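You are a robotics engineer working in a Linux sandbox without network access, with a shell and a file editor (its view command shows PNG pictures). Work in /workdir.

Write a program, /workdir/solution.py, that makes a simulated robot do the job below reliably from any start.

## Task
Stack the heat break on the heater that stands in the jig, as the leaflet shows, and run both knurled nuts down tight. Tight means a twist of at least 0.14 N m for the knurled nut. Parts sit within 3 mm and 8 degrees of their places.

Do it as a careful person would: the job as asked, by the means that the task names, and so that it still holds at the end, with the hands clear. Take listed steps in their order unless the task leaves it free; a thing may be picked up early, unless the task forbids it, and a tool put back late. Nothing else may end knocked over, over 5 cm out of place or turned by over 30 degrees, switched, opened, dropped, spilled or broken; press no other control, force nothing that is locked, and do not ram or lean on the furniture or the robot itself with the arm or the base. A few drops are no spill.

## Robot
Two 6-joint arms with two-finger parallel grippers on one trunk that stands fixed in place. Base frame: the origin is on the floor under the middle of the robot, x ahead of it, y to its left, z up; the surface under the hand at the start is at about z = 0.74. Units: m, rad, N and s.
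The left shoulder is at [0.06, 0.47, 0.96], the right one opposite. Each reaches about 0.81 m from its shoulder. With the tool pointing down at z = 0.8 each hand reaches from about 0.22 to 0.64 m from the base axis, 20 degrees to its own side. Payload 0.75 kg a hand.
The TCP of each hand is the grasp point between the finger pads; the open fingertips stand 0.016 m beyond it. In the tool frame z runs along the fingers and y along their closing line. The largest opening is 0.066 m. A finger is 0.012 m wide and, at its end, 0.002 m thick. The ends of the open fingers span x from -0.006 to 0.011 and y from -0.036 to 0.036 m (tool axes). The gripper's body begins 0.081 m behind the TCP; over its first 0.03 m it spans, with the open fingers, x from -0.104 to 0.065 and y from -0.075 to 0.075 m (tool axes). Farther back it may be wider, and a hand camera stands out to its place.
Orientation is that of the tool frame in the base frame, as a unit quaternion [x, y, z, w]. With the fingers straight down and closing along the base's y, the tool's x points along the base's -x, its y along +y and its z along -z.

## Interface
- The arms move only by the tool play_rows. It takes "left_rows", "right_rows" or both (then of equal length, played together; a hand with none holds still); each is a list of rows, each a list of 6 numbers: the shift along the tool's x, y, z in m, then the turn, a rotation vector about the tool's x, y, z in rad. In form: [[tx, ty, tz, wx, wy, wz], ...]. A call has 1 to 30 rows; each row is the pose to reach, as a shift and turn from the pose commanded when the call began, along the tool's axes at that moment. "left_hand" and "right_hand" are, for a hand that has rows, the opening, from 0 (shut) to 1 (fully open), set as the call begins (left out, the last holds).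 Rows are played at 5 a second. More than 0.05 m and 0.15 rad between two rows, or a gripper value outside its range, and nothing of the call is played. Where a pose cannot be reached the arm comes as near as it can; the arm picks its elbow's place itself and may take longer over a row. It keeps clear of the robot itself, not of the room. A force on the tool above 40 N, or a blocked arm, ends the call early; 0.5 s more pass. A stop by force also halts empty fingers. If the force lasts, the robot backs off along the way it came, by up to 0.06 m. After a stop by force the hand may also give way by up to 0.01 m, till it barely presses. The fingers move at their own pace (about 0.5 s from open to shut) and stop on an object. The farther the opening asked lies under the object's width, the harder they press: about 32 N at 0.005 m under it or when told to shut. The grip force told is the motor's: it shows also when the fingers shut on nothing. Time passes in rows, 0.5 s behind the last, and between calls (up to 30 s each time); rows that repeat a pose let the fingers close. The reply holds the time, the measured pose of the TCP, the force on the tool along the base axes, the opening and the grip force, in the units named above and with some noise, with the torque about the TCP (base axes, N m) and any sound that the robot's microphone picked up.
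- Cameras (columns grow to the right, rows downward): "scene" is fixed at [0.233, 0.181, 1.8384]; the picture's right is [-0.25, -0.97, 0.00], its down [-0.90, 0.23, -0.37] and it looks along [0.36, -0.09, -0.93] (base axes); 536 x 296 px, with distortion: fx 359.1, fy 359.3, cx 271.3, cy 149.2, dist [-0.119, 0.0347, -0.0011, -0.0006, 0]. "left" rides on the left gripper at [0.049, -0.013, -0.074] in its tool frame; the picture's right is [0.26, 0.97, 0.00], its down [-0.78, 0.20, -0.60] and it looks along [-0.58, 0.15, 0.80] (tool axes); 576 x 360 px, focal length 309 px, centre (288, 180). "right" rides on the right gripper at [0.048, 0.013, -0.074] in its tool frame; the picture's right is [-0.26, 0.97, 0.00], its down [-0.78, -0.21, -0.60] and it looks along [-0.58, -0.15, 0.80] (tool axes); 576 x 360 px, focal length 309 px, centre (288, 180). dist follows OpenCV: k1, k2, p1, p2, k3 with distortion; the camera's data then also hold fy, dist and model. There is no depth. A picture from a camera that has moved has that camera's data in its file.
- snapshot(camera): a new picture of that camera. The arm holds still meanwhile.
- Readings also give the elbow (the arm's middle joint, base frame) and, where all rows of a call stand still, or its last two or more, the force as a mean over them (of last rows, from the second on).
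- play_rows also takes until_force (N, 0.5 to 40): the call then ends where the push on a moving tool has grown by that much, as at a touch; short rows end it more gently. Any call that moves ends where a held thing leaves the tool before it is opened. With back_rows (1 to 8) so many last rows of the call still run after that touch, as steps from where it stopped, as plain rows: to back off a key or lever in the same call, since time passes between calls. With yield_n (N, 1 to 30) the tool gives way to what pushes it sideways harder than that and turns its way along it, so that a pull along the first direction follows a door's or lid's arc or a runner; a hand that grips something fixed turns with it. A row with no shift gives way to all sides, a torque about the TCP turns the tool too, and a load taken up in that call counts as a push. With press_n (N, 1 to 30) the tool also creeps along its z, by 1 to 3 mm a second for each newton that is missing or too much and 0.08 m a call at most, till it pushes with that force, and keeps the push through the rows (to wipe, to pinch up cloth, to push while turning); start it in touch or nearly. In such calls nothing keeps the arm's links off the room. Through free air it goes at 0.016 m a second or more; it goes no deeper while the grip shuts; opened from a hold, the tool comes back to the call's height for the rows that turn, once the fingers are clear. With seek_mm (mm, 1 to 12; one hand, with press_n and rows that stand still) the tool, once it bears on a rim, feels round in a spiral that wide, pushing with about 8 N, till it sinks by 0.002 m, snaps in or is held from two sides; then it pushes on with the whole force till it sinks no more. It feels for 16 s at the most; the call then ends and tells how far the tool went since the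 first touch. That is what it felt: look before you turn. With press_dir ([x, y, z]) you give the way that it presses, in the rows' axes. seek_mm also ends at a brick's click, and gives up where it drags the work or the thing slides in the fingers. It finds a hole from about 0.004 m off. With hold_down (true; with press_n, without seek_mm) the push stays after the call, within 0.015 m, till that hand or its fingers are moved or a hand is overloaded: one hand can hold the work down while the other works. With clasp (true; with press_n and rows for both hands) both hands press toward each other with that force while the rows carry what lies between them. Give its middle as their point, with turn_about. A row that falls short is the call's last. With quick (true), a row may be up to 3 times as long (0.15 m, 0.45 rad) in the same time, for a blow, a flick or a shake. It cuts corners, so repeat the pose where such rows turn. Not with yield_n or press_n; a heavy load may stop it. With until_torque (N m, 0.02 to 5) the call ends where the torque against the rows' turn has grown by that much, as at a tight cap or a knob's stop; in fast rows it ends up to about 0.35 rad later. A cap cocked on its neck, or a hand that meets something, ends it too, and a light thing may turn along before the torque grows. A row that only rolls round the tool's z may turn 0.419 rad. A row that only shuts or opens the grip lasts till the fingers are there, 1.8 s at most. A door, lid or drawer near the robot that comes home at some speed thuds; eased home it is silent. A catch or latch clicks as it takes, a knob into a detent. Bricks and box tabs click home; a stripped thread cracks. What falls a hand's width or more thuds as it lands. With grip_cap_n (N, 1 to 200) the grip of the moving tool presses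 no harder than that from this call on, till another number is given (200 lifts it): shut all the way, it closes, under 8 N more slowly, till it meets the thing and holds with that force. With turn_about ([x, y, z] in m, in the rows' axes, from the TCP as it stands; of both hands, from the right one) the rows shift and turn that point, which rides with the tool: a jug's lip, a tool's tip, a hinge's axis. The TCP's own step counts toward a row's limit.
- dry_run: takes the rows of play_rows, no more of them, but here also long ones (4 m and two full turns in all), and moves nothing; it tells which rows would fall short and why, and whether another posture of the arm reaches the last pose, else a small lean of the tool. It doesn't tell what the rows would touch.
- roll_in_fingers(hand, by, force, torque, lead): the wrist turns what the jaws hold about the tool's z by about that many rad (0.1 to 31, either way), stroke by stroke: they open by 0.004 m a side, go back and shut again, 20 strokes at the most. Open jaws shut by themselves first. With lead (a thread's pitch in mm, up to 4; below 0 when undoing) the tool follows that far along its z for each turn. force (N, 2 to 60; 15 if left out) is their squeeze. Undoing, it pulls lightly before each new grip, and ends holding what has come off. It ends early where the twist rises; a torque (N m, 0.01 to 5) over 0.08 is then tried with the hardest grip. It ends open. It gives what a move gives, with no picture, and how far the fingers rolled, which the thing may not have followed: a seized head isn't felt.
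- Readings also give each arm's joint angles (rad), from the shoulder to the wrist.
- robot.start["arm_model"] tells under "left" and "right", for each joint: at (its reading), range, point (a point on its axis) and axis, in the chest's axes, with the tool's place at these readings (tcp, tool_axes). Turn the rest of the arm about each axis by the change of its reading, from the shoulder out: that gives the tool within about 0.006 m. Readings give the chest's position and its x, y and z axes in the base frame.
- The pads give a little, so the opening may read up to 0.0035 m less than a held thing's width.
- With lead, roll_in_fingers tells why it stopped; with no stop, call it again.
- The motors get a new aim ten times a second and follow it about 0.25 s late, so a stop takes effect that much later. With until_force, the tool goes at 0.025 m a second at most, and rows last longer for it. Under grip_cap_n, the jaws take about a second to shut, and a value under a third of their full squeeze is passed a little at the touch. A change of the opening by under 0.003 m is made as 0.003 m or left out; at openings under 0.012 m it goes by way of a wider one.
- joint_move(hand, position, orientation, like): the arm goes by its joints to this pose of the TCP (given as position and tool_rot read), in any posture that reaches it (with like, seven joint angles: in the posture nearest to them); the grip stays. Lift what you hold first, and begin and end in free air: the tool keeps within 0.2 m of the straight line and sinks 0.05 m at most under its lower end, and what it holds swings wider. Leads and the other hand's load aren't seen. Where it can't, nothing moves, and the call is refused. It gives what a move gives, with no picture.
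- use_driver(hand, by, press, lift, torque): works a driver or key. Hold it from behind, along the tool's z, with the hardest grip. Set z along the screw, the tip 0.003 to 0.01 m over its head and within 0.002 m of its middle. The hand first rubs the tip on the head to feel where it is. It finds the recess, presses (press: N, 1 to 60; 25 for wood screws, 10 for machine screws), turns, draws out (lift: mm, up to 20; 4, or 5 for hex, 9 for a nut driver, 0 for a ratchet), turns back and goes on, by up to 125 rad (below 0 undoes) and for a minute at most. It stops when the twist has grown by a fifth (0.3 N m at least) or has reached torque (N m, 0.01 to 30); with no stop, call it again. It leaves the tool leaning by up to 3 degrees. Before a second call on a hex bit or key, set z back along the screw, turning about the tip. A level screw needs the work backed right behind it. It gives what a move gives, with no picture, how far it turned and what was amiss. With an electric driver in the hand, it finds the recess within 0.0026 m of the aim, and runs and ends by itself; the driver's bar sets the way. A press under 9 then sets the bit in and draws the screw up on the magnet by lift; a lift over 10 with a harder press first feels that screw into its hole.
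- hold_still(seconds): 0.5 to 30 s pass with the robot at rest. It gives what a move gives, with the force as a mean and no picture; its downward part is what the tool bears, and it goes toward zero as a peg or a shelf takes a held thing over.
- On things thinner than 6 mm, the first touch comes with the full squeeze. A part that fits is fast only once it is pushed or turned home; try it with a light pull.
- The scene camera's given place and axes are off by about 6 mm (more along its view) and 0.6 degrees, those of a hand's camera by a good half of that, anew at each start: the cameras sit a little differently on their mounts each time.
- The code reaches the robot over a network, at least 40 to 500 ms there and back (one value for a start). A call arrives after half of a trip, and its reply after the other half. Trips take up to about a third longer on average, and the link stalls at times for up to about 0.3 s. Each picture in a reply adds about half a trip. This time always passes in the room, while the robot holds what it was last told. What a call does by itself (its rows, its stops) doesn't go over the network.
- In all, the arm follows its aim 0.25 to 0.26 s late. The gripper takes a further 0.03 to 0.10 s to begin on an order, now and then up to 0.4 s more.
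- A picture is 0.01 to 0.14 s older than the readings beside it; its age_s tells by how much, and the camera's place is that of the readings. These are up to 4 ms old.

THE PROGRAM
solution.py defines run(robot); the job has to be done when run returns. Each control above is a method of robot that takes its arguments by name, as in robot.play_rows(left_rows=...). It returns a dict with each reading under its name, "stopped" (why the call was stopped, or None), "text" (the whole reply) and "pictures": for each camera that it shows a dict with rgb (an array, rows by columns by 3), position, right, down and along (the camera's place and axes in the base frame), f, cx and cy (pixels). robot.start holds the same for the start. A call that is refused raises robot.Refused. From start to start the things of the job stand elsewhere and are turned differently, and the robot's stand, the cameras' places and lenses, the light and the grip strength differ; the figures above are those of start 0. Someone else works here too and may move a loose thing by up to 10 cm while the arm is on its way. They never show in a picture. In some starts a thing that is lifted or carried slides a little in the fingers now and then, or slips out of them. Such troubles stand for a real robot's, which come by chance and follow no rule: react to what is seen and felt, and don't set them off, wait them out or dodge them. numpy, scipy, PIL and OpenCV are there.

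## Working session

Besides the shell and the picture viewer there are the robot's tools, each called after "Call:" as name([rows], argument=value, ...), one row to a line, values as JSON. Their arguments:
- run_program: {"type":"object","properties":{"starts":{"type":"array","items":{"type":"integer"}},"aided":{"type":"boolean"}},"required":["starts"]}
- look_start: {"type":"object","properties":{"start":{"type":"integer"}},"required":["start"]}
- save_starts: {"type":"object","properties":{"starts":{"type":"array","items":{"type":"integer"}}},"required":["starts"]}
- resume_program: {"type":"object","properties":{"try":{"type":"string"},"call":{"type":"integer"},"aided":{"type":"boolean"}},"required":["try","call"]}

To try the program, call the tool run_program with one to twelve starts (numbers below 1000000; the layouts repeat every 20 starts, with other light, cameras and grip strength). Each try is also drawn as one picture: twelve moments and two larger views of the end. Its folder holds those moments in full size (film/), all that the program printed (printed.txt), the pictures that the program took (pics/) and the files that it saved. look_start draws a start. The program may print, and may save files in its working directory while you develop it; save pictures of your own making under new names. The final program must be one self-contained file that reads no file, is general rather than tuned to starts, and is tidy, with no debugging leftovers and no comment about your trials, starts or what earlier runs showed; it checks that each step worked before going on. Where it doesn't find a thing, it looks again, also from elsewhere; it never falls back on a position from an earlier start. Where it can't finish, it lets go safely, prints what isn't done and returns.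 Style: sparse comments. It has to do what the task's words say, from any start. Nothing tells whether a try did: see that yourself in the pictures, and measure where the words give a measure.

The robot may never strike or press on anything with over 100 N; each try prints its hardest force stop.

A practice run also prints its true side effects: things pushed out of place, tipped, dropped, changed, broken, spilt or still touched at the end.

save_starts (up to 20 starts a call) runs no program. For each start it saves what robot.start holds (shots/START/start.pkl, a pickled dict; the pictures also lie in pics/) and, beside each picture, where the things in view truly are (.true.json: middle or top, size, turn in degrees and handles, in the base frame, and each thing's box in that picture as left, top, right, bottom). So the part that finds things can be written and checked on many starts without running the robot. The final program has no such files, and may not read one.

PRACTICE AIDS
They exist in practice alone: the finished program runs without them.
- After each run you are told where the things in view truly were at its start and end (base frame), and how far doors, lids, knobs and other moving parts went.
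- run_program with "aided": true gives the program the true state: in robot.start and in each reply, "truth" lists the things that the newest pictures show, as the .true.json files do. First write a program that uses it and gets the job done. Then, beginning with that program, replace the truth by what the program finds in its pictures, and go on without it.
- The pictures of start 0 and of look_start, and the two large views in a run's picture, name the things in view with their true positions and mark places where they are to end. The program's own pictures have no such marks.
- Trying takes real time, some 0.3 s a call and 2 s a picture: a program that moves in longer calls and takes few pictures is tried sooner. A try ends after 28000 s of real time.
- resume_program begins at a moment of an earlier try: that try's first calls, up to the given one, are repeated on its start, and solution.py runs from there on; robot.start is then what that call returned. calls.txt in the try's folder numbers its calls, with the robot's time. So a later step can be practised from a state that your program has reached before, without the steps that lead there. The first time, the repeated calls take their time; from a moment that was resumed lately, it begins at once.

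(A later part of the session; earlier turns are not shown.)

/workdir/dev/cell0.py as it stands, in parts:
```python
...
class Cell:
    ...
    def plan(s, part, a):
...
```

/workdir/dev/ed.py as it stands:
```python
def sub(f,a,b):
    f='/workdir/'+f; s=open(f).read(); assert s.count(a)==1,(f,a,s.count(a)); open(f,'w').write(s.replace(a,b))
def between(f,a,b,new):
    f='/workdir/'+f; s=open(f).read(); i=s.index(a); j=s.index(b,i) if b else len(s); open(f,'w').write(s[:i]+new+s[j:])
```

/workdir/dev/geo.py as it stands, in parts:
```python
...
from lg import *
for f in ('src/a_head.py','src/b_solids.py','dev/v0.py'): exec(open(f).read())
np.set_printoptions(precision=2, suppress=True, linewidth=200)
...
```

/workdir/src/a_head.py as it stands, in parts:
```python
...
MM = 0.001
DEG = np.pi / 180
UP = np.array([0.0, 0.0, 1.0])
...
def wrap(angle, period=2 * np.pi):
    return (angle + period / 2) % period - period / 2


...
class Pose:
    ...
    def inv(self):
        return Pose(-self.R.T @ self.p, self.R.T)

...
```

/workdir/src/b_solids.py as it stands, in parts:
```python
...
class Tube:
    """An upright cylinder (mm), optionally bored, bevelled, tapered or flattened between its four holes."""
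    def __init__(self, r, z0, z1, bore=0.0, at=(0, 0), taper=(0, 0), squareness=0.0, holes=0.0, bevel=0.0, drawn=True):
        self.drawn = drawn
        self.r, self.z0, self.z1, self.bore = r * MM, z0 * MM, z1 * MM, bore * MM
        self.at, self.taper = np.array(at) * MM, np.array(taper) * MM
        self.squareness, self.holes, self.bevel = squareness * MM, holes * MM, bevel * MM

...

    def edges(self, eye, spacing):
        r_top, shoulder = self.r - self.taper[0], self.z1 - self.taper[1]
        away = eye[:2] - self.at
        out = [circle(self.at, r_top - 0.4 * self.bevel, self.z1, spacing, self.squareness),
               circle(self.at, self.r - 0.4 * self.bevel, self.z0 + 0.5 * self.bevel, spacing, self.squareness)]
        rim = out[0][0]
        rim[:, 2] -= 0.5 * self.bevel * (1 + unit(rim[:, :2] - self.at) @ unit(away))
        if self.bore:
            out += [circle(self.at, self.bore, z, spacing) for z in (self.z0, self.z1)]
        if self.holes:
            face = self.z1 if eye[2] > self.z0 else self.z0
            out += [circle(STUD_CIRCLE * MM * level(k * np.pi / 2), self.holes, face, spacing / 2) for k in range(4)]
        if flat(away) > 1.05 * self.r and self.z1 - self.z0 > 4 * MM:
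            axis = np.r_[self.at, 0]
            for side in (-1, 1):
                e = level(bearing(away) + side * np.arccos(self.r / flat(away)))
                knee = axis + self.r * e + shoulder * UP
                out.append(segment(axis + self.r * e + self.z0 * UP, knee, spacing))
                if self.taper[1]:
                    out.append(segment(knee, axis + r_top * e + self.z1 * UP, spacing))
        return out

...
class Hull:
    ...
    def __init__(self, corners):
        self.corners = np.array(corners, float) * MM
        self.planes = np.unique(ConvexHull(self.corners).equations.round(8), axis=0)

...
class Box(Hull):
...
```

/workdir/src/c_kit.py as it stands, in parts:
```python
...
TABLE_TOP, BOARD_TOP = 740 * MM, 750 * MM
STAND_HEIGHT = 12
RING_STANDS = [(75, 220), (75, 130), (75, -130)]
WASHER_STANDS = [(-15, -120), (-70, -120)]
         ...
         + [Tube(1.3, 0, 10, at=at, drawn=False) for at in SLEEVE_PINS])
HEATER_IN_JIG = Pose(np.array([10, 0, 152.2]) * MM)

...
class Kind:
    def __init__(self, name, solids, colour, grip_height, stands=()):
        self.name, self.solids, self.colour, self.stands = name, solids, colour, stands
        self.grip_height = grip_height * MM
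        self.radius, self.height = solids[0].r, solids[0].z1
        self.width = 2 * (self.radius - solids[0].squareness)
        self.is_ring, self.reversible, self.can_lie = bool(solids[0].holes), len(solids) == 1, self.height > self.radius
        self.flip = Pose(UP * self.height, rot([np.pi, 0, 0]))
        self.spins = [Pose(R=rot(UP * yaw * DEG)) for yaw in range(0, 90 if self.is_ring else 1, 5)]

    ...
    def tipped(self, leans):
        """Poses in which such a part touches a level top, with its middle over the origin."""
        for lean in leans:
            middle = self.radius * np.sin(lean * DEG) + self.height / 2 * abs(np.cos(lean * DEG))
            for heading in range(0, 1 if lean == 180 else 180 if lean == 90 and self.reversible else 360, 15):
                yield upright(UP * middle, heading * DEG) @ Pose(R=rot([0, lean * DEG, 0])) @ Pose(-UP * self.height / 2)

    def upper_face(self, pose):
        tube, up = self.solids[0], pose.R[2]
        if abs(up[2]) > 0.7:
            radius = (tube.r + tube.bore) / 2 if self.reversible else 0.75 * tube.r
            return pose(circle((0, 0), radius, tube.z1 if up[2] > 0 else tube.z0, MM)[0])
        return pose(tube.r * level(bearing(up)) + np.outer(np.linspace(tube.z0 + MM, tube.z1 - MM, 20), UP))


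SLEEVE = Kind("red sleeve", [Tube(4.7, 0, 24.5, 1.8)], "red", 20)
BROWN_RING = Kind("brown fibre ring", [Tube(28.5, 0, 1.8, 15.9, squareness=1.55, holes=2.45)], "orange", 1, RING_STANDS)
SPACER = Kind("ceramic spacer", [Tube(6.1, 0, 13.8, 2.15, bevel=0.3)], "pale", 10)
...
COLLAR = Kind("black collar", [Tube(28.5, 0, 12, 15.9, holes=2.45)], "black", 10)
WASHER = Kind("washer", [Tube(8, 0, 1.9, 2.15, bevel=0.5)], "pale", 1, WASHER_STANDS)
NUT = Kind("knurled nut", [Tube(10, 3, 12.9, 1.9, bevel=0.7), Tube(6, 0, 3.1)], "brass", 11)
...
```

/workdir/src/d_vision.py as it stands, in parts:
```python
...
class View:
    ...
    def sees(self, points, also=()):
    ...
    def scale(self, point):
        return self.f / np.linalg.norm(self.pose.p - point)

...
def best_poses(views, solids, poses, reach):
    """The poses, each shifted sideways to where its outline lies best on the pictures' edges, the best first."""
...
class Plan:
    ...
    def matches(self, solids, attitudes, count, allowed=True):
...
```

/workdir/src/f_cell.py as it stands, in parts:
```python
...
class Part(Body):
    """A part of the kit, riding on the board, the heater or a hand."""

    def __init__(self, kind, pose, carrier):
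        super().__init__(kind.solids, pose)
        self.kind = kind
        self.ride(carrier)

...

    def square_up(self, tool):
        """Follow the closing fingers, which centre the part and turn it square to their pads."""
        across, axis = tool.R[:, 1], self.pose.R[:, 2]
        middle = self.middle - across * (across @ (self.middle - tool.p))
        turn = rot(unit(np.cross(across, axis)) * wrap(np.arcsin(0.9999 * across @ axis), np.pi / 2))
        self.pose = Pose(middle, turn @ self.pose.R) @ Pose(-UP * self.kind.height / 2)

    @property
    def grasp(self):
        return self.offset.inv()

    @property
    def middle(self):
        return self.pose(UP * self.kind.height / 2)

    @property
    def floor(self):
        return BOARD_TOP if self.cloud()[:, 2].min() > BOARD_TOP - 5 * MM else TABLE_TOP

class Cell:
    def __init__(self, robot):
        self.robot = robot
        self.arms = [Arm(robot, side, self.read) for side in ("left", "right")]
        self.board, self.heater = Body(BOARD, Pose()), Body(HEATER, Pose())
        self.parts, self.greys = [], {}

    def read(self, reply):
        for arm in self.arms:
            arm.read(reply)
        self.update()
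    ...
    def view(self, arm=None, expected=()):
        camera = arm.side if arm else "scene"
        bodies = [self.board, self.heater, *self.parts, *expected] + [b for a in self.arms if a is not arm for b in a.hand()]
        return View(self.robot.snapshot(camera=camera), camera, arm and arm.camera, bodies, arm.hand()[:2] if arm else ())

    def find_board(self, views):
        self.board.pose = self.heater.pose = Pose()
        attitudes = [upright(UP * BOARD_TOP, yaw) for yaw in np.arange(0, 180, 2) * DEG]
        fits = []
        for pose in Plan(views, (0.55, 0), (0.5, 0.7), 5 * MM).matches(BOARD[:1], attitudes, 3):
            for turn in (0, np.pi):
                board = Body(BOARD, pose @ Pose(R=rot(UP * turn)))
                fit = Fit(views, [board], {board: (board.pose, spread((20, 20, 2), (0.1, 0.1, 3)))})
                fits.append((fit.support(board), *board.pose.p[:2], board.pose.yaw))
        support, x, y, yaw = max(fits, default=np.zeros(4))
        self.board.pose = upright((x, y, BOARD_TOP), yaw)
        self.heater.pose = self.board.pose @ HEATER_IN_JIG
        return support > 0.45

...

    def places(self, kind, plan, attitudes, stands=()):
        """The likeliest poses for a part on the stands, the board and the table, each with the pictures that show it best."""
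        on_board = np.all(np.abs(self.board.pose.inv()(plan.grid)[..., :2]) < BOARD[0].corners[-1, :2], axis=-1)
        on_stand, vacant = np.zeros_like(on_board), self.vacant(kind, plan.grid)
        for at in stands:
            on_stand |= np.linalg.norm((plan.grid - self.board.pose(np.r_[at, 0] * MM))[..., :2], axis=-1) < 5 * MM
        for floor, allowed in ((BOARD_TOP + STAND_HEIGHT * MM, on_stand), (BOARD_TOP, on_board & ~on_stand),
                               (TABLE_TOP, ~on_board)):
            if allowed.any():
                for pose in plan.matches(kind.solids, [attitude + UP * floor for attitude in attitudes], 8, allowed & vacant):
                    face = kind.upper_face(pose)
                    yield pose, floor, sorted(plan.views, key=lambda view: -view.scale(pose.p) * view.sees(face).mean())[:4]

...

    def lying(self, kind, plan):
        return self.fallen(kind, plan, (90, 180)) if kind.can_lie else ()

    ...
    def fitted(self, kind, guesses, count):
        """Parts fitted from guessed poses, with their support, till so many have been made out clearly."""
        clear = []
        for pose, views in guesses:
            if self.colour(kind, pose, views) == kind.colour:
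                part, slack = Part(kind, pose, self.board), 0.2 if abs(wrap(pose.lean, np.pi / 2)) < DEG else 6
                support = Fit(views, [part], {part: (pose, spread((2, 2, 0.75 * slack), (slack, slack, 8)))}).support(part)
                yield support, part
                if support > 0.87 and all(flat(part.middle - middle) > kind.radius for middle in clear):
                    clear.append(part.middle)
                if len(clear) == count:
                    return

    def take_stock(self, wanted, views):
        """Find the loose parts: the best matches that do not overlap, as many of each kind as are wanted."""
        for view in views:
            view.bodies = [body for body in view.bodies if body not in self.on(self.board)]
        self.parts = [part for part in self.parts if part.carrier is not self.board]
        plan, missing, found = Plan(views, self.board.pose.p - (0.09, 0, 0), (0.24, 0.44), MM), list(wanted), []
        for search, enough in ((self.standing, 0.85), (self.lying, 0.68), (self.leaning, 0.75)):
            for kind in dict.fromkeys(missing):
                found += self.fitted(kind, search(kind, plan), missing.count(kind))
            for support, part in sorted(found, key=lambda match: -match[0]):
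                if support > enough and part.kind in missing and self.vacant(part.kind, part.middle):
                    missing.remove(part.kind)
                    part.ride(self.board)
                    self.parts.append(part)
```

```bash
cd /workdir && F='s/[a-z]* joints allow.*\]//; s/ d \[[^]]*\]//'; echo == 13; grep -v "sight_load\|choose_descent\|calibrate\|^STEP\|take_stock" runs/023_start13/out.txt | sed "$F" | cut -c1-120 | awk '/dropped red/{on=1} /no hand/{exit} on' | grep -v "sight_part\|set_down\|find_on" | tail -16;  grep -o "^ *[0-9]* take_stock\|('brown[^)]*)" runs/023_start13/out.txt | paste - - | sed -n 5,9p; echo == 14;  grep "dropped\|choose_grasp\|find_on" runs/023_start14/out.txt | cut -c1-100; grep take_stock runs/023_start14/out.txt | tail -1 | grep -o "('ceramic[^)]*)"; echo == 15; awk '/FAILED/{on=1} on' runs/023_start15/out.txt | grep -v "sight_load\|choose_descent\|calibrate\|^STEP" | sed "s/('\(red\|washer\|ceramic\|black\|steel\|brown\)[^)]*),\? \?//g; $F" | cut -c1-110 | grep -v "sight_part\|set_down"
```

```text
== 13
  !call 122 play_rows None |heard: thud
dropped red sleeve [-44.59 55.01 102.15]
  145 choose_grasp left tilt 52.00 head -23.35
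   after grip low 2.32
  145 pick gap 8.40
  185 choose_grasp left tilt 48.00 head -44.20
  185 pick gap 52.80
dropped brown fibre ring [ 44.9 52.74 133.46]
  217 choose_grasp left tilt 49.00 head -62.34
  !call 231 play_rows stopped in row 2 (left hand): the held thing left the tool; the commanded pose is now the measured
  217 pick gap 0.00
PRINT 231 Trying again: the left arm stopped: stopped in row 2 (left hand): the held thing left the tool; the commanded 
  254 choose_grasp left tilt 126.00 head -53.68
   after grip low 1.28
  254 pick gap 0.00
PRINT 267 Trying again: the fingers missed the brown fibre ring.
('brown', 92, 67, 1, 0)	  314 take_stock
('brown', 122, 28, 1, 0)	  357 take_stock
('brown', 122, 28, 1, 0)	  400 take_stock
('brown', 122, 28, 1, 0)	  443 take_stock
('brown', 122, 28, 1, 0)	  464 take_stock
== 14
  45 choose_grasp left tilt 48.00 head -19.99
dropped ceramic spacer [ 28.33 81.88 143.47]
  83 choose_grasp left tilt 48.00 head -59.98
  108 find_on_pin 0.72/0.93 0.82/0.96 [ -0.3 -22.8 -0.2 0.1 -0. ] T 0.2 -0.2 0.1 y-62.0 t0
  110 choose_grasp left tilt 48.00 head 10.00
dropped ceramic spacer [-12.78 149.61 55.61]
  143 choose_grasp left tilt 48.00 head -5.01
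  175 find_on_pin 0.80/0.92 0.95/1.00 [-0.2 22.2 -0.1 0.5 0. ] T -0.7 0.8 0.0 y-134.0 t0
  177 choose_grasp left tilt 48.00 head -15.01
dropped ceramic spacer [ 30.59 81.08 110.12]
  212 choose_grasp left tilt 48.00 head -49.98
  247 find_on_pin 0.83/0.93 0.78/0.90 [22.4 -0.1 -0.2 0.1 -0. ] T -0.4 1.0 0.1 y-84.0 t0
  249 choose_grasp right tilt 111.83 head 80.23
('ceramic', 53, 92, 6, 90)
== 15
PRINT 372 FAILED the washer is not where it was
  395 take_stock found 13 of 13 [('knurled', -15, -186, 6, 0), ('knurled', -70, -186, 6, 0), ]
  395 choose_grasp right tilt 48.00 head 46.77
  395 pick gap 19.20
dropped knurled nut [ -53.94 -113.09 76.39]
  433 take_stock found 12 of 12 [('knurled', -15, -186, 6, 0), ('knurled', -57, -81, 7, 180), ]
  433 choose_grasp right tilt 126.00 head 68.34
   after grip low 0.98
  433 pick gap 18.10
PRINT 443 Trying again: the knurled nut has to be set down and taken anew.
  445 choose_grasp right tilt 48.00 head 0.11
  445 choose_parking [-120. -240. 8.66] tilt 35.94 lean 90.00
  473 take_stock found 12 of 12 [('knurled', -15, -186, 6, 0), ('knurled', -121, -239, 10, 90)]
  473 choose_grasp right tilt 48.00 head 0.15
  473 pick gap 18.10
PRINT 483 Trying again: the knurled nut has to be set down and taken anew.
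  485 choose_grasp right tilt 48.00 head 55.30
  485 choose_parking [-120. -240. 10.3] tilt 47.86 lean 0.00
  535 take_stock found 12 of 12 [('knurled', -15, -185, 6, 0), ('knurled', -117, -239, 7, 0), ]
  535 choose_grasp right tilt 48.00 head 53.04
  535 pick gap 18.60
  567 find_on_pin 0.93/0.86 0.93/1.00 [ 0. 22.6 38. 0.5 -0. ] T 0.0 -0.6 -0.7 y-33.0 t0
  569 choose_grasp right tilt 48.00 head 48.56
  569 pick gap 19.20
dropped knurled nut [ -17.59 -186.27 37.5 ]
  602 take_stock found 11 of 11 [('knurled', -16, -186, 6, 0), ]
  602 choose_grasp right tilt 48.00 head 47.38
  602 pick gap 19.20
  626 find_on_pin 0.92/0.90 0.95/1.00 [ -0. -22.6 38. 0.2 -0. ] T -1.0 0.6 -0.6 y-97.0 t0
END 628 t 1647.30 real 1869
```

```bash
cd /workdir && python3 - <<'E'
import sys,re; sys.path.insert(0,'dev')
from ed import *
f='src/f_cell.py'
sub(f,'''    def __init__(self, kind, pose, carrier):
        super().__init__(kind.solids, pose)
        self.kind = kind
''','''    def __init__(self, kind, pose, carrier, floor=BOARD_TOP):
        super().__init__(kind.solids, pose)
        self.kind, self.floor = kind, floor
''')
between(f,'''
    @property
    def floor''','''

class Cell''','')
between(f,'    def places','    def lying','''    def tops(self, grid):
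        """The heights at which a part may rest, the likeliest first, and where on a plan each of them lies."""
        points = self.board.pose.inv()(grid).reshape(-1, 3)
        for height, solids in TOPS.items():
            within = [solid.covers(points).reshape(grid.shape[:2]) for solid in solids]
            yield BOARD_TOP + height * MM, np.any(within, axis=0)
        yield TABLE_TOP, ~BOARD[0].covers(points).reshape(grid.shape[:2])

    def places(self, kind, plan, attitudes, count):
        """The likeliest poses for a part on each top, with the top's height and the pictures that show the place best."""
        vacant = self.vacant(kind, plan.grid)
        for floor, allowed in self.tops(plan.grid):
            poses = [attitude + UP * floor for attitude in attitudes]
            for pose in plan.matches(kind.solids, poses, count if floor <= BOARD_TOP else count // 2, allowed & vacant):
                face = kind.upper_face(pose)
                yield pose, floor, sorted(plan.views, key=lambda view: -view.scale(pose.p) * view.sees(face).mean())[:4]

    def standing(self, kind, plan):
        return self.places(kind, plan, kind.spins, 8)

    def fallen(self, kind, plan, leans):
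        attitudes = list(kind.tipped(lean for lean in leans if lean <= 90 or not kind.reversible))
        for match, floor, views in self.places(kind, plan, kind.spins + attitudes * kind.can_lie, 6):
            if floor <= BOARD_TOP or 90 in leans:
                poses = [attitude + np.r_[match(UP * kind.height / 2)[:2], floor] for attitude in attitudes]
                for pose in best_poses(views, kind.solids, poses, (kind.radius + kind.height) / 2)[:3 if kind.is_ring else 5]:
                    yield best_poses(views, kind.solids, [pose @ spin for spin in kind.spins], 3 * MM)[0], floor, views

''')
sub(f,'for pose, views in guesses','for pose, floor, views in guesses')
sub(f,'''                part, slack = Part(kind, pose, self.board), 0.2 if abs(wrap(pose.lean, np.pi / 2)) < DEG else 6
''','''                part = Part(kind, pose, self.board, BOARD_TOP if floor == BOARD_TOP + STAND_HEIGHT * MM else floor)
                slack = 0.2 if abs(wrap(pose.lean, np.pi / 2)) < DEG else 6
''')
sub(f,'yield support, part','yield support - 0.01 * slack, part')
sub(f,'(self.lying, 0.68), (self.leaning, 0.75)','(self.lying, 0.8), (self.leaning, 0.68)')
f='src/c_kit.py'
between(f,'RING_STANDS =','HEATER_IN_JIG','''RING_STANDS = [Tube(19, 0, STAND_HEIGHT, at=(75, y), drawn=False) for y in (220, 130, -130)]
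RING_PEGS = [Tube(13.5, STAND_HEIGHT, 16, at=stand.at / MM) for stand in RING_STANDS]
WASHER_STANDS = [Tube(4, 0, STAND_HEIGHT, at=(x, -120), drawn=False) for x in (-15, -70)]
SLEEVE_PINS = [Tube(1.3, 0, 10, at=(x, 225), drawn=False) for x in (-15, -70)]
PLATE, JIG = Box((-165, 165), (-280, 280), (-10, 0)), Box((-14, 34), (-47.8, 47.8), (0, 105.8))
JIG_FEET = [Box(xs, (-65.5, 65.5), (0, 9.5), drawn=False) for xs in ((-28, -13), (33, 48))]
BOARD = [PLATE, JIG] + JIG_FEET + RING_STANDS + RING_PEGS + WASHER_STANDS + SLEEVE_PINS
TOPS = {STAND_HEIGHT: RING_STANDS + WASHER_STANDS, 0: [PLATE], 9.5: JIG_FEET, 105.8: [JIG]}
''')
s=open(f).read().replace(', RING_STANDS)',')').replace(', WASHER_STANDS)',')').replace(', stands=())',')').replace('self.colour, self.stands = name, solids, colour, stands','self.colour = name, solids, colour').replace('PLATE','PLANK'); open(f,'w').write(s)
s=open('src/f_cell.py').read().replace('BOARD[0]','PLANK').replace('BOARD[:1]','[PLANK]'); open('src/f_cell.py','w').write(s)
f='src/b_solids.py'
sub(f,'''    def edges(self, eye, spacing):
        r_top''','''    def covers(self, points):
        return np.linalg.norm(points[..., :2] - self.at, axis=-1) < self.r

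    def edges(self, eye, spacing):
        r_top''')
sub(f,'''    def edges(self, eye, spacing):
        c = self''','''    def covers(self, points):
        return np.all((points > self.corners[0])[..., :2] & (points < self.corners[-1])[..., :2], axis=-1)

    def edges(self, eye, spacing):
        c = self''')
between('src/f_cell.py','        points = self.board.pose.inv()(grid)','    def places','''        points = self.board.pose.inv()(grid)
        for height, solids in TOPS.items():
            yield BOARD_TOP + height * MM, np.any([solid.covers(points) for solid in solids], axis=0)
        yield TABLE_TOP, ~PLANK.covers(points)

''')
E
sed -n 1,45p src/c_kit.py; time python3 dev/stock.py '022_start0_0489,022_start1_0412,022_start3_0*,022_start6_0209,022_start7_02*,022_start2_0248' v | cut -c5-
```

```text
# ---------------------------------------------------------------- the kit and the gripper (mm)

TABLE_TOP, BOARD_TOP = 740 * MM, 750 * MM
STAND_HEIGHT = 12
RING_STANDS = [Tube(19, 0, STAND_HEIGHT, at=(75, y), drawn=False) for y in (220, 130, -130)]
RING_PEGS = [Tube(13.5, STAND_HEIGHT, 16, at=stand.at / MM) for stand in RING_STANDS]
WASHER_STANDS = [Tube(4, 0, STAND_HEIGHT, at=(x, -120), drawn=False) for x in (-15, -70)]
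SLEEVE_PINS = [Tube(1.3, 0, 10, at=(x, 225), drawn=False) for x in (-15, -70)]
PLANK, JIG = Box((-165, 165), (-280, 280), (-10, 0)), Box((-14, 34), (-47.8, 47.8), (0, 105.8))
JIG_FEET = [Box(xs, (-65.5, 65.5), (0, 9.5), drawn=False) for xs in ((-28, -13), (33, 48))]
BOARD = [PLANK, JIG] + JIG_FEET + RING_STANDS + RING_PEGS + WASHER_STANDS + SLEEVE_PINS
TOPS = {STAND_HEIGHT: RING_STANDS + WASHER_STANDS, 0: [PLANK], 9.5: JIG_FEET, 105.8: [JIG]}
HEATER_IN_JIG = Pose(np.array([10, 0, 152.2]) * MM)

STUD_CIRCLE = 22.5
LONG_STUDS = [Tube(1.9, 0, 43.9, at=(0, s * STUD_CIRCLE), taper=(0.85, 1.2)) for s in (-1, 1)]
SHORT_STUDS = [Tube(1.75, 0, 28.8, at=(s * STUD_CIRCLE, 0), taper=(1.0, 1.5)) for s in (1, -1)]
TERMINALS = [Tube(1.3, 0, 21.9, at=(s * 7.5, 0), taper=(0.75, 1.1)) for s in (1, -1)]
PINS = LONG_STUDS + SHORT_STUDS + TERMINALS
HEATER = [Tube(31.1, -3, 0), Box((-18, 18), (-31, 31), (-46, -3), drawn=False)] + PINS

FINGER_END = [(x, y, 15.5) for x in (-0.8, 9.2) for y in (0, 3)] + [(x, y, -30) for x in (-17, 17) for y in (3, 27)]
FINGER_ROOT = [(x, y, z) for x, z in ((-17, -28), (17, -28), (28, -38), (-30, -80), (30, -80)) for y in (3, 33)]
FINGERS = {s: [Hull(np.array(c) * [1, s, 1]) for c in (FINGER_END, FINGER_ROOT)] for s in (1, -1)}
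PALM = [Box((-104, 65), (-75, 75), (-200, -81), drawn=False)]
PINCH = np.array([4, 0, 11]) * MM
FULL_GAP = 66 * MM


# Lightness against the board, redness and yellowness.
COLOURS = {"red": (1.0, 0.31, 0.01), "orange": (0.8, 0.22, 0.29), "brass": (0.9, 0.08, 0.3), "pale": (0.9, 0, 0.02),
           "black": (0.28, 0.02, 0.05), "green": (0.55, -0.18, 0.12)}


class Kind:
    def __init__(self, name, solids, colour, grip_height):
        self.name, self.solids, self.colour = name, solids, colour
        self.grip_height = grip_height * MM
        self.radius, self.height = solids[0].r, solids[0].z1
        self.width = 2 * (self.radius - solids[0].squareness)
        self.is_ring, self.reversible, self.can_lie = bool(solids[0].holes), len(solids) == 1, self.height > self.radius
        self.flip = Pose(UP * self.height, rot([np.pi, 0, 0]))
        self.spins = [Pose(R=rot(UP * yaw * DEG)) for yaw in range(0, 90 if self.is_ring else 1, 5)]

    def span(self, grasp):
start0_0489 8 36 ok brown [55. 72. 7.] e[ 0.4 -0.2 0.8] t14/14 0.90 | ok steel [ 68. 167. 9.] e[0.3 0.1 0.9] t18/17 0.88 | ok black [ 70. -116. 13.] e[-0.1 0.4 0.7] t25/25 0.86
start1_0412 8 21 ok red [-8. 74. 4.] e[-0.1 0.6 0.9] t90/90 0.93 | ok ceramic [-70. 31. 6.] e[ 0.3 -0.6 0.1] t90/90 0.81
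start2_0248 8 7 ok ceramic [32. 79. 7.] e[ 0.4 -0. -0. ] t0/0 0.94 | ok ceramic [ 34. 146. 7.] e[ 0.3 0. -0.1] t180/0 0.96
start3_0082 8 24 BAD ceramic [-70. 120. 7.] e[ 0.5 -0.9 -0.4] t0/10 0.84 | ok washer [-67. -98. 1.] e[ 0.1 -0.8 -0.1] t0/0 0.98
start3_0176 18 16 ok washer [-72. -92. 1.] e[-1.1 -0.5 0.3] t180/0 0.90
start3_0247 8 7 ok washer [ 0. -67. 1.] e[-0.3 -0.9 -0. ] t180/0 0.99
start3_0311 18 30 ok washer [ 0. -67. 1.] e[-0.7 -0.9 -0. ] t180/0 0.92
start3_0453 8 63 ok washer [ 0. -67. 1.] e[-0.3 -0.6 -0.1] t180/0 0.98 | BAD knurled [-36. -33. 11.] e[ 0.8 0.8 -3.8] t135/32 0.80
start3_0584 18 93 ok washer [ 0. -67. 1.] e[-0.7 -1.2 -0. ] t180/0 0.91 | BAD knurled [-36. -33. 11.] e[ 1.3 -0.7 -3.2] t135/35 0.79
start6_0209 8 16 ok ceramic [ 43. 157. 6.] e[1. 0.2 0.1] t90/90 0.89 | ok ceramic [ 32. 105. 6.] e[0.2 0.1 0.1] t90/90 0.85
start7_0258 8 31 ok knurled [-78. -16. 6.] e[ 0.6 -0. 0.3] t180/180 0.85
start7_0295 8 73 ok knurled [-121. -240. 9.] e[-0.9 -0.7 1. ] t90/90 0.79
real	4m3.727s
user	6m51.155s
sys	0m5.660s
```

```bash
cd /workdir; ls; wc -l src/*; ls dev; ls /tmp/cases | head -50
```

```text
dev
pics
runs
shots
solution.py
src
start0
   81 src/a_head.py
  142 src/b_solids.py
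   94 src/c_kit.py
  233 src/d_vision.py
  233 src/e_arm.py
  240 src/f_cell.py
  427 src/g_job.py
 1450 total
G.json
ba.py
base0.py
cal_data.py
cases.py
cell0.py
cover.py
e1.py
e10m.py
e11m.py
e12m.py
e13.py
e14.py
e2.py
e3.py
e4.py
e5.py
e6.py
e7.py
e8.py
e8m.py
e9m.py
ed.py
geo.py
gr.py
gr2.py
hook.py
hook0.py
jig.py
kerr.py
kin.py
kinsim.py
last.py
lg.py
lib.py
mk.py
mont.py
ov.py
ovs.py
poses4.pkl
shape.py
stat.py
stock.py
t.py
t2.py
t3.py
th.py
tri.py
tw.py
tw2.py
tw3.py
tw4.py
v0.py
why.py
022_start0_0078.pkl
022_start0_0489.pkl
022_start0_0553.pkl
022_start1_0082.pkl
022_start1_0138.pkl
022_start1_0202.pkl
022_start1_0343.pkl
022_start1_0412.pkl
022_start2_0085.pkl
022_start2_0145.pkl
022_start2_0184.pkl
022_start2_0248.pkl
022_start2_0314.pkl
022_start3_0082.pkl
022_start3_0176.pkl
022_start3_0247.pkl
022_start3_0311.pkl
022_start3_0453.pkl
022_start3_0584.pkl
022_start4_0075.pkl
022_start4_0349.pkl
022_start4_0413.pkl
022_start5_0076.pkl
022_start5_0130.pkl
022_start5_0194.pkl
022_start5_0335.pkl
022_start5_0425.pkl
022_start5_0605.pkl
022_start6_0083.pkl
022_start6_0143.pkl
022_start6_0209.pkl
022_start6_0280.pkl
022_start7_0083.pkl
022_start7_0120.pkl
022_start7_0193.pkl
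022_start7_0258.pkl
022_start7_0295.pkl
022_start7_0347.pkl
022_start7_0411.pkl
022_start7_0483.pkl
```

```bash
cd /workdir; cat src/a_head.py src/b_solids.py src/c_kit.py
```

```text
"""Stack the heat break on the heater in the jig and run both knurled nuts down tight.

The heater is only within reach of a tilted hand, so every part is taken and set with the tool tilted.
Parts and cameras are located by fitting edge models to the pictures; the idle hand's camera watches from the side.
"""
from contextlib import suppress
from copy import copy
from functools import cache, cached_property
from itertools import product, takewhile

import cv2
import numpy as np
from scipy.spatial import ConvexHull
from scipy.spatial.transform import Rotation

MM = 0.001
DEG = np.pi / 180
UP = np.array([0.0, 0.0, 1.0])


def rot(vector):
    return Rotation.from_rotvec(vector).as_matrix()


def rotvec(matrix):
    return Rotation.from_matrix(matrix).as_rotvec()


def unit(v):
    return v / np.maximum(np.linalg.norm(v, axis=-1, keepdims=True), 1e-12)


def level(angle):
    return np.array([np.cos(angle), np.sin(angle), 0.0])


def bearing(v):
    return float(np.arctan2(v[1], v[0]))


def wrap(angle, period=2 * np.pi):
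    return (angle + period / 2) % period - period / 2


def flat(v):
    return float(np.hypot(v[0], v[1]))


class Pose:
    def __init__(self, p=(0, 0, 0), R=None):
        self.p = np.array(p, float)
        self.R = np.eye(3) if R is None else R

    def __matmul__(self, other):
        return Pose(self.p + self.R @ other.p, self.R @ other.R)

    def __call__(self, points):
        return np.asarray(points) @ self.R.T + self.p

    def __add__(self, twist):
        return Pose(self.p + twist[:3], rot(twist[3:]) @ self.R if len(twist) == 6 else self.R)

    def __sub__(self, other):
        return np.r_[self.p - other.p, rotvec(self.R @ other.R.T)]

    def inv(self):
        return Pose(-self.R.T @ self.p, self.R.T)

    @property
    def yaw(self):
        return float(np.arctan2(self.R[1, 0] - self.R[0, 1], self.R[0, 0] + self.R[1, 1]))

    @property
    def lean(self):
        return float(np.arccos(np.clip(self.R[2, 2], -1, 1)))


def upright(p, yaw=0.0):
    return Pose(p, rot(UP * yaw))


# ---------------------------------------------------------------- solids and their edges

def circle(centre, radius, z, spacing, squareness=0.0):
    n = int(np.clip(2 * np.pi * radius / spacing, 8, 120))
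    a = (np.arange(n) + 0.5) * 2 * np.pi / n

    def at(a):
        r = radius - squareness * np.sin(2 * a) ** 2
        return np.c_[centre[0] + r * np.cos(a), centre[1] + r * np.sin(a), np.full(n, z)]
    return at(a), unit(at(a + 1e-3) - at(a - 1e-3))


def segment(a, b, spacing):
    n = int(np.clip(np.linalg.norm(b - a) / spacing, 1, 60))
    return a + np.outer((np.arange(n) + 0.5) / n, b - a), np.tile(unit(b - a), (n, 1))


class Tube:
    """An upright cylinder (mm), optionally bored, bevelled, tapered or flattened between its four holes."""

    def __init__(self, r, z0, z1, bore=0.0, at=(0, 0), taper=(0, 0), squareness=0.0, holes=0.0, bevel=0.0, drawn=True):
        self.drawn = drawn
        self.r, self.z0, self.z1, self.bore = r * MM, z0 * MM, z1 * MM, bore * MM
        self.at, self.taper = np.array(at) * MM, np.array(taper) * MM
        self.squareness, self.holes, self.bevel = squareness * MM, holes * MM, bevel * MM

    def moved(self, shift):
        tube = copy(self)
        tube.at, tube.z0, tube.z1 = self.at + shift[:2], self.z0 + shift[2], self.z1 + shift[2]
        return tube

    def cloud(self):
        heights = np.linspace(self.z0, self.z1, 2 + int((self.z1 - self.z0) / (5 * MM)))
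        return np.vstack([circle(self.at, self.r, z, 4 * MM)[0] for z in heights])

    def distance(self, points):
        radial = np.linalg.norm(points[:, :2] - self.at, axis=1) - self.r
        return np.max([radial, self.z0 - points[:, 2], points[:, 2] - self.z1], axis=0).min()

    def covers(self, points):
        return np.linalg.norm(points[..., :2] - self.at, axis=-1) < self.r

    def edges(self, eye, spacing):
        r_top, shoulder = self.r - self.taper[0], self.z1 - self.taper[1]
        away = eye[:2] - self.at
        out = [circle(self.at, r_top - 0.4 * self.bevel, self.z1, spacing, self.squareness),
               circle(self.at, self.r - 0.4 * self.bevel, self.z0 + 0.5 * self.bevel, spacing, self.squareness)]
        rim = out[0][0]
        rim[:, 2] -= 0.5 * self.bevel * (1 + unit(rim[:, :2] - self.at) @ unit(away))
        if self.bore:
            out += [circle(self.at, self.bore, z, spacing) for z in (self.z0, self.z1)]
        if self.holes:
            face = self.z1 if eye[2] > self.z0 else self.z0
            out += [circle(STUD_CIRCLE * MM * level(k * np.pi / 2), self.holes, face, spacing / 2) for k in range(4)]
        if flat(away) > 1.05 * self.r and self.z1 - self.z0 > 4 * MM:
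            axis = np.r_[self.at, 0]
            for side in (-1, 1):
                e = level(bearing(away) + side * np.arccos(self.r / flat(away)))
                knee = axis + self.r * e + shoulder * UP
                out.append(segment(axis + self.r * e + self.z0 * UP, knee, spacing))
                if self.taper[1]:
                    out.append(segment(knee, axis + r_top * e + self.z1 * UP, spacing))
        return out

    def hides(self, points, eye):
        skin = 0.12 * MM + self.bevel / 2
        o, d = points[:, :2] - self.at, eye - points
        dz = np.where(np.abs(d[:, 2]) < 1e-9, 1e-9, d[:, 2])
        ta, tb = (self.z0 + skin - points[:, 2]) / dz, (self.z1 - self.taper[1] * 0.7 - skin - points[:, 2]) / dz
        a = np.maximum((d[:, :2] ** 2).sum(1), 1e-12)
        mid = -(o * d[:, :2]).sum(1) / a
        miss = (o ** 2).sum(1) - a * mid ** 2

        def half_chord(r):
            return np.sqrt(np.maximum(r * r - miss, 0) / a)
        outer = half_chord(self.r - self.squareness / 2 - skin)
        lo = np.maximum(np.maximum(np.minimum(ta, tb), mid - outer), 0)
        hi = np.minimum(np.minimum(np.maximum(ta, tb), mid + outer), 1)
        inner = half_chord(self.bore + skin if self.bore else 0.0)
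        return (hi > lo) & ((lo < mid - inner) | (hi > mid + inner))


class Hull:
    """A convex solid (mm) that only hides things."""

    def __init__(self, corners):
        self.corners = np.array(corners, float) * MM
        self.planes = np.unique(ConvexHull(self.corners).equations.round(8), axis=0)

    def cloud(self):
        return self.corners

    def distance(self, points):
        return (points @ self.planes[:, :3].T + self.planes[:, 3]).max(1).min()

    def hides(self, points, eye):
        height = points @ self.planes[:, :3].T + self.planes[:, 3] + 0.12 * MM
        climb = (eye - points) @ self.planes[:, :3].T
        climb[np.abs(climb) < 1e-12] = 1e-12
        t = -height / climb
        return np.where(climb > 0, t, 1).min(1, initial=1) > np.where(climb < 0, t, 0).max(1, initial=0)


class Box(Hull):
    def __init__(self, xs, ys, zs, drawn=True):
        super().__init__([(x, y, z) for x in xs for y in ys for z in zs])
        self.drawn = drawn

    def cloud(self):
        spans = [np.linspace(a, b, 2 + int((b - a) / (12 * MM))) for a, b in zip(self.corners[0], self.corners[-1])]
        return np.stack(np.meshgrid(*spans), -1).reshape(-1, 3)

    def covers(self, points):
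        return np.all((points > self.corners[0])[..., :2] & (points < self.corners[-1])[..., :2], axis=-1)

    def edges(self, eye, spacing):
        c = self.corners
        return [segment(c[i], c[i | bit], 2 * spacing) for i in range(8) for bit in (1, 2, 4) if not i & bit]


class Body:
    def __init__(self, solids, pose):
        self.solids, self.pose = solids, pose

    def cloud(self):
        return self.pose(np.vstack([solid.cloud() for solid in self.solids]))

    def distance(self, points):
        points = self.pose.inv()(points)
        return min(solid.distance(points) for solid in self.solids)

    def edges(self, eye, spacing):
        local = self.pose.inv()(eye)
        found = [e for solid in self.solids if solid.drawn for e in solid.edges(local, spacing)]
        return np.vstack([e[0] for e in found]), np.vstack([e[1] for e in found])

    def hides(self, points, eye):
        back = self.pose.inv()
        points, eye = back(points), back(eye)
        return np.any([solid.hides(points, eye) for solid in self.solids], axis=0)


# ---------------------------------------------------------------- the kit and the gripper (mm)

TABLE_TOP, BOARD_TOP = 740 * MM, 750 * MM
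STAND_HEIGHT = 12
RING_STANDS = [Tube(19, 0, STAND_HEIGHT, at=(75, y), drawn=False) for y in (220, 130, -130)]
RING_PEGS = [Tube(13.5, STAND_HEIGHT, 16, at=stand.at / MM) for stand in RING_STANDS]
WASHER_STANDS = [Tube(4, 0, STAND_HEIGHT, at=(x, -120), drawn=False) for x in (-15, -70)]
SLEEVE_PINS = [Tube(1.3, 0, 10, at=(x, 225), drawn=False) for x in (-15, -70)]
PLANK, JIG = Box((-165, 165), (-280, 280), (-10, 0)), Box((-14, 34), (-47.8, 47.8), (0, 105.8))
JIG_FEET = [Box(xs, (-65.5, 65.5), (0, 9.5), drawn=False) for xs in ((-28, -13), (33, 48))]
BOARD = [PLANK, JIG] + JIG_FEET + RING_STANDS + RING_PEGS + WASHER_STANDS + SLEEVE_PINS
TOPS = {STAND_HEIGHT: RING_STANDS + WASHER_STANDS, 0: [PLANK], 9.5: JIG_FEET, 105.8: [JIG]}
HEATER_IN_JIG = Pose(np.array([10, 0, 152.2]) * MM)

STUD_CIRCLE = 22.5
LONG_STUDS = [Tube(1.9, 0, 43.9, at=(0, s * STUD_CIRCLE), taper=(0.85, 1.2)) for s in (-1, 1)]
SHORT_STUDS = [Tube(1.75, 0, 28.8, at=(s * STUD_CIRCLE, 0), taper=(1.0, 1.5)) for s in (1, -1)]
TERMINALS = [Tube(1.3, 0, 21.9, at=(s * 7.5, 0), taper=(0.75, 1.1)) for s in (1, -1)]
PINS = LONG_STUDS + SHORT_STUDS + TERMINALS
HEATER = [Tube(31.1, -3, 0), Box((-18, 18), (-31, 31), (-46, -3), drawn=False)] + PINS

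FINGER_END = [(x, y, 15.5) for x in (-0.8, 9.2) for y in (0, 3)] + [(x, y, -30) for x in (-17, 17) for y in (3, 27)]
FINGER_ROOT = [(x, y, z) for x, z in ((-17, -28), (17, -28), (28, -38), (-30, -80), (30, -80)) for y in (3, 33)]
FINGERS = {s: [Hull(np.array(c) * [1, s, 1]) for c in (FINGER_END, FINGER_ROOT)] for s in (1, -1)}
PALM = [Box((-104, 65), (-75, 75), (-200, -81), drawn=False)]
PINCH = np.array([4, 0, 11]) * MM
FULL_GAP = 66 * MM


# Lightness against the board, redness and yellowness.
COLOURS = {"red": (1.0, 0.31, 0.01), "orange": (0.8, 0.22, 0.29), "brass": (0.9, 0.08, 0.3), "pale": (0.9, 0, 0.02),
           "black": (0.28, 0.02, 0.05), "green": (0.55, -0.18, 0.12)}


class Kind:
    def __init__(self, name, solids, colour, grip_height):
        self.name, self.solids, self.colour = name, solids, colour
        self.grip_height = grip_height * MM
        self.radius, self.height = solids[0].r, solids[0].z1
        self.width = 2 * (self.radius - solids[0].squareness)
        self.is_ring, self.reversible, self.can_lie = bool(solids[0].holes), len(solids) == 1, self.height > self.radius
        self.flip = Pose(UP * self.height, rot([np.pi, 0, 0]))
        self.spins = [Pose(R=rot(UP * yaw * DEG)) for yaw in range(0, 90 if self.is_ring else 1, 5)]

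    def span(self, grasp):
        """The part's size between the fingers, given the tool's pose on it."""
        return self.height if abs(grasp.R[2, 1]) > 0.7 else self.width

    def opening(self, grasp):
        return min(self.span(grasp) + 14 * MM, FULL_GAP)

    def tipped(self, leans):
        """Poses in which such a part touches a level top, with its middle over the origin."""
        for lean in leans:
            middle = self.radius * np.sin(lean * DEG) + self.height / 2 * abs(np.cos(lean * DEG))
            for heading in range(0, 1 if lean == 180 else 180 if lean == 90 and self.reversible else 360, 15):
                yield upright(UP * middle, heading * DEG) @ Pose(R=rot([0, lean * DEG, 0])) @ Pose(-UP * self.height / 2)

    def upper_face(self, pose):
        tube, up = self.solids[0], pose.R[2]
        if abs(up[2]) > 0.7:
            radius = (tube.r + tube.bore) / 2 if self.reversible else 0.75 * tube.r
            return pose(circle((0, 0), radius, tube.z1 if up[2] > 0 else tube.z0, MM)[0])
        return pose(tube.r * level(bearing(up)) + np.outer(np.linspace(tube.z0 + MM, tube.z1 - MM, 20), UP))


SLEEVE = Kind("red sleeve", [Tube(4.7, 0, 24.5, 1.8)], "red", 20)
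BROWN_RING = Kind("brown fibre ring", [Tube(28.5, 0, 1.8, 15.9, squareness=1.55, holes=2.45)], "orange", 1)
SPACER = Kind("ceramic spacer", [Tube(6.1, 0, 13.8, 2.15, bevel=0.3)], "pale", 10)
STEEL_RING = Kind("steel backing ring", [Tube(28.5, 0, 1.8, 15.9, holes=2.45)], "pale", 1)
BLACK_RING = Kind("black fibre ring", [Tube(28.5, 0, 1.8, 15.9, squareness=1.55, holes=2.45)], "black", 1)
COLLAR = Kind("black collar", [Tube(28.5, 0, 12, 15.9, holes=2.45)], "black", 10)
WASHER = Kind("washer", [Tube(8, 0, 1.9, 2.15, bevel=0.5)], "pale", 1)
NUT = Kind("knurled nut", [Tube(10, 3, 12.9, 1.9, bevel=0.7), Tube(6, 0, 3.1)], "brass", 11)


class Seat:
    """Where a part comes to rest on the heater's plate, and how high the pin is that it goes over."""

    def __init__(self, kind, pin, height):
        self.kind, self.z = kind, height * MM
        self.at, self.top = (pin.at, pin.z1) if pin else (np.zeros(2), LONG_STUDS[0].z1)

    def pose(self, z, yaw=0.0):
        return upright(np.r_[self.at, z], yaw)


LEAFLET = ([Seat(SLEEVE, pin, 0) for pin in TERMINALS] + [Seat(BROWN_RING, None, 0)]
           + [Seat(SPACER, pin, 2) for pin in (LONG_STUDS[0], *SHORT_STUDS, LONG_STUDS[1])]
           + [Seat(STEEL_RING, None, 16), Seat(BLACK_RING, None, 18), Seat(COLLAR, None, 20)]
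           + [Seat(kind, pin, height) for kind, height in ((WASHER, 32), (NUT, 38.3)) for pin in LONG_STUDS[::-1]])
NUT_DOWN = 34 * MM
```

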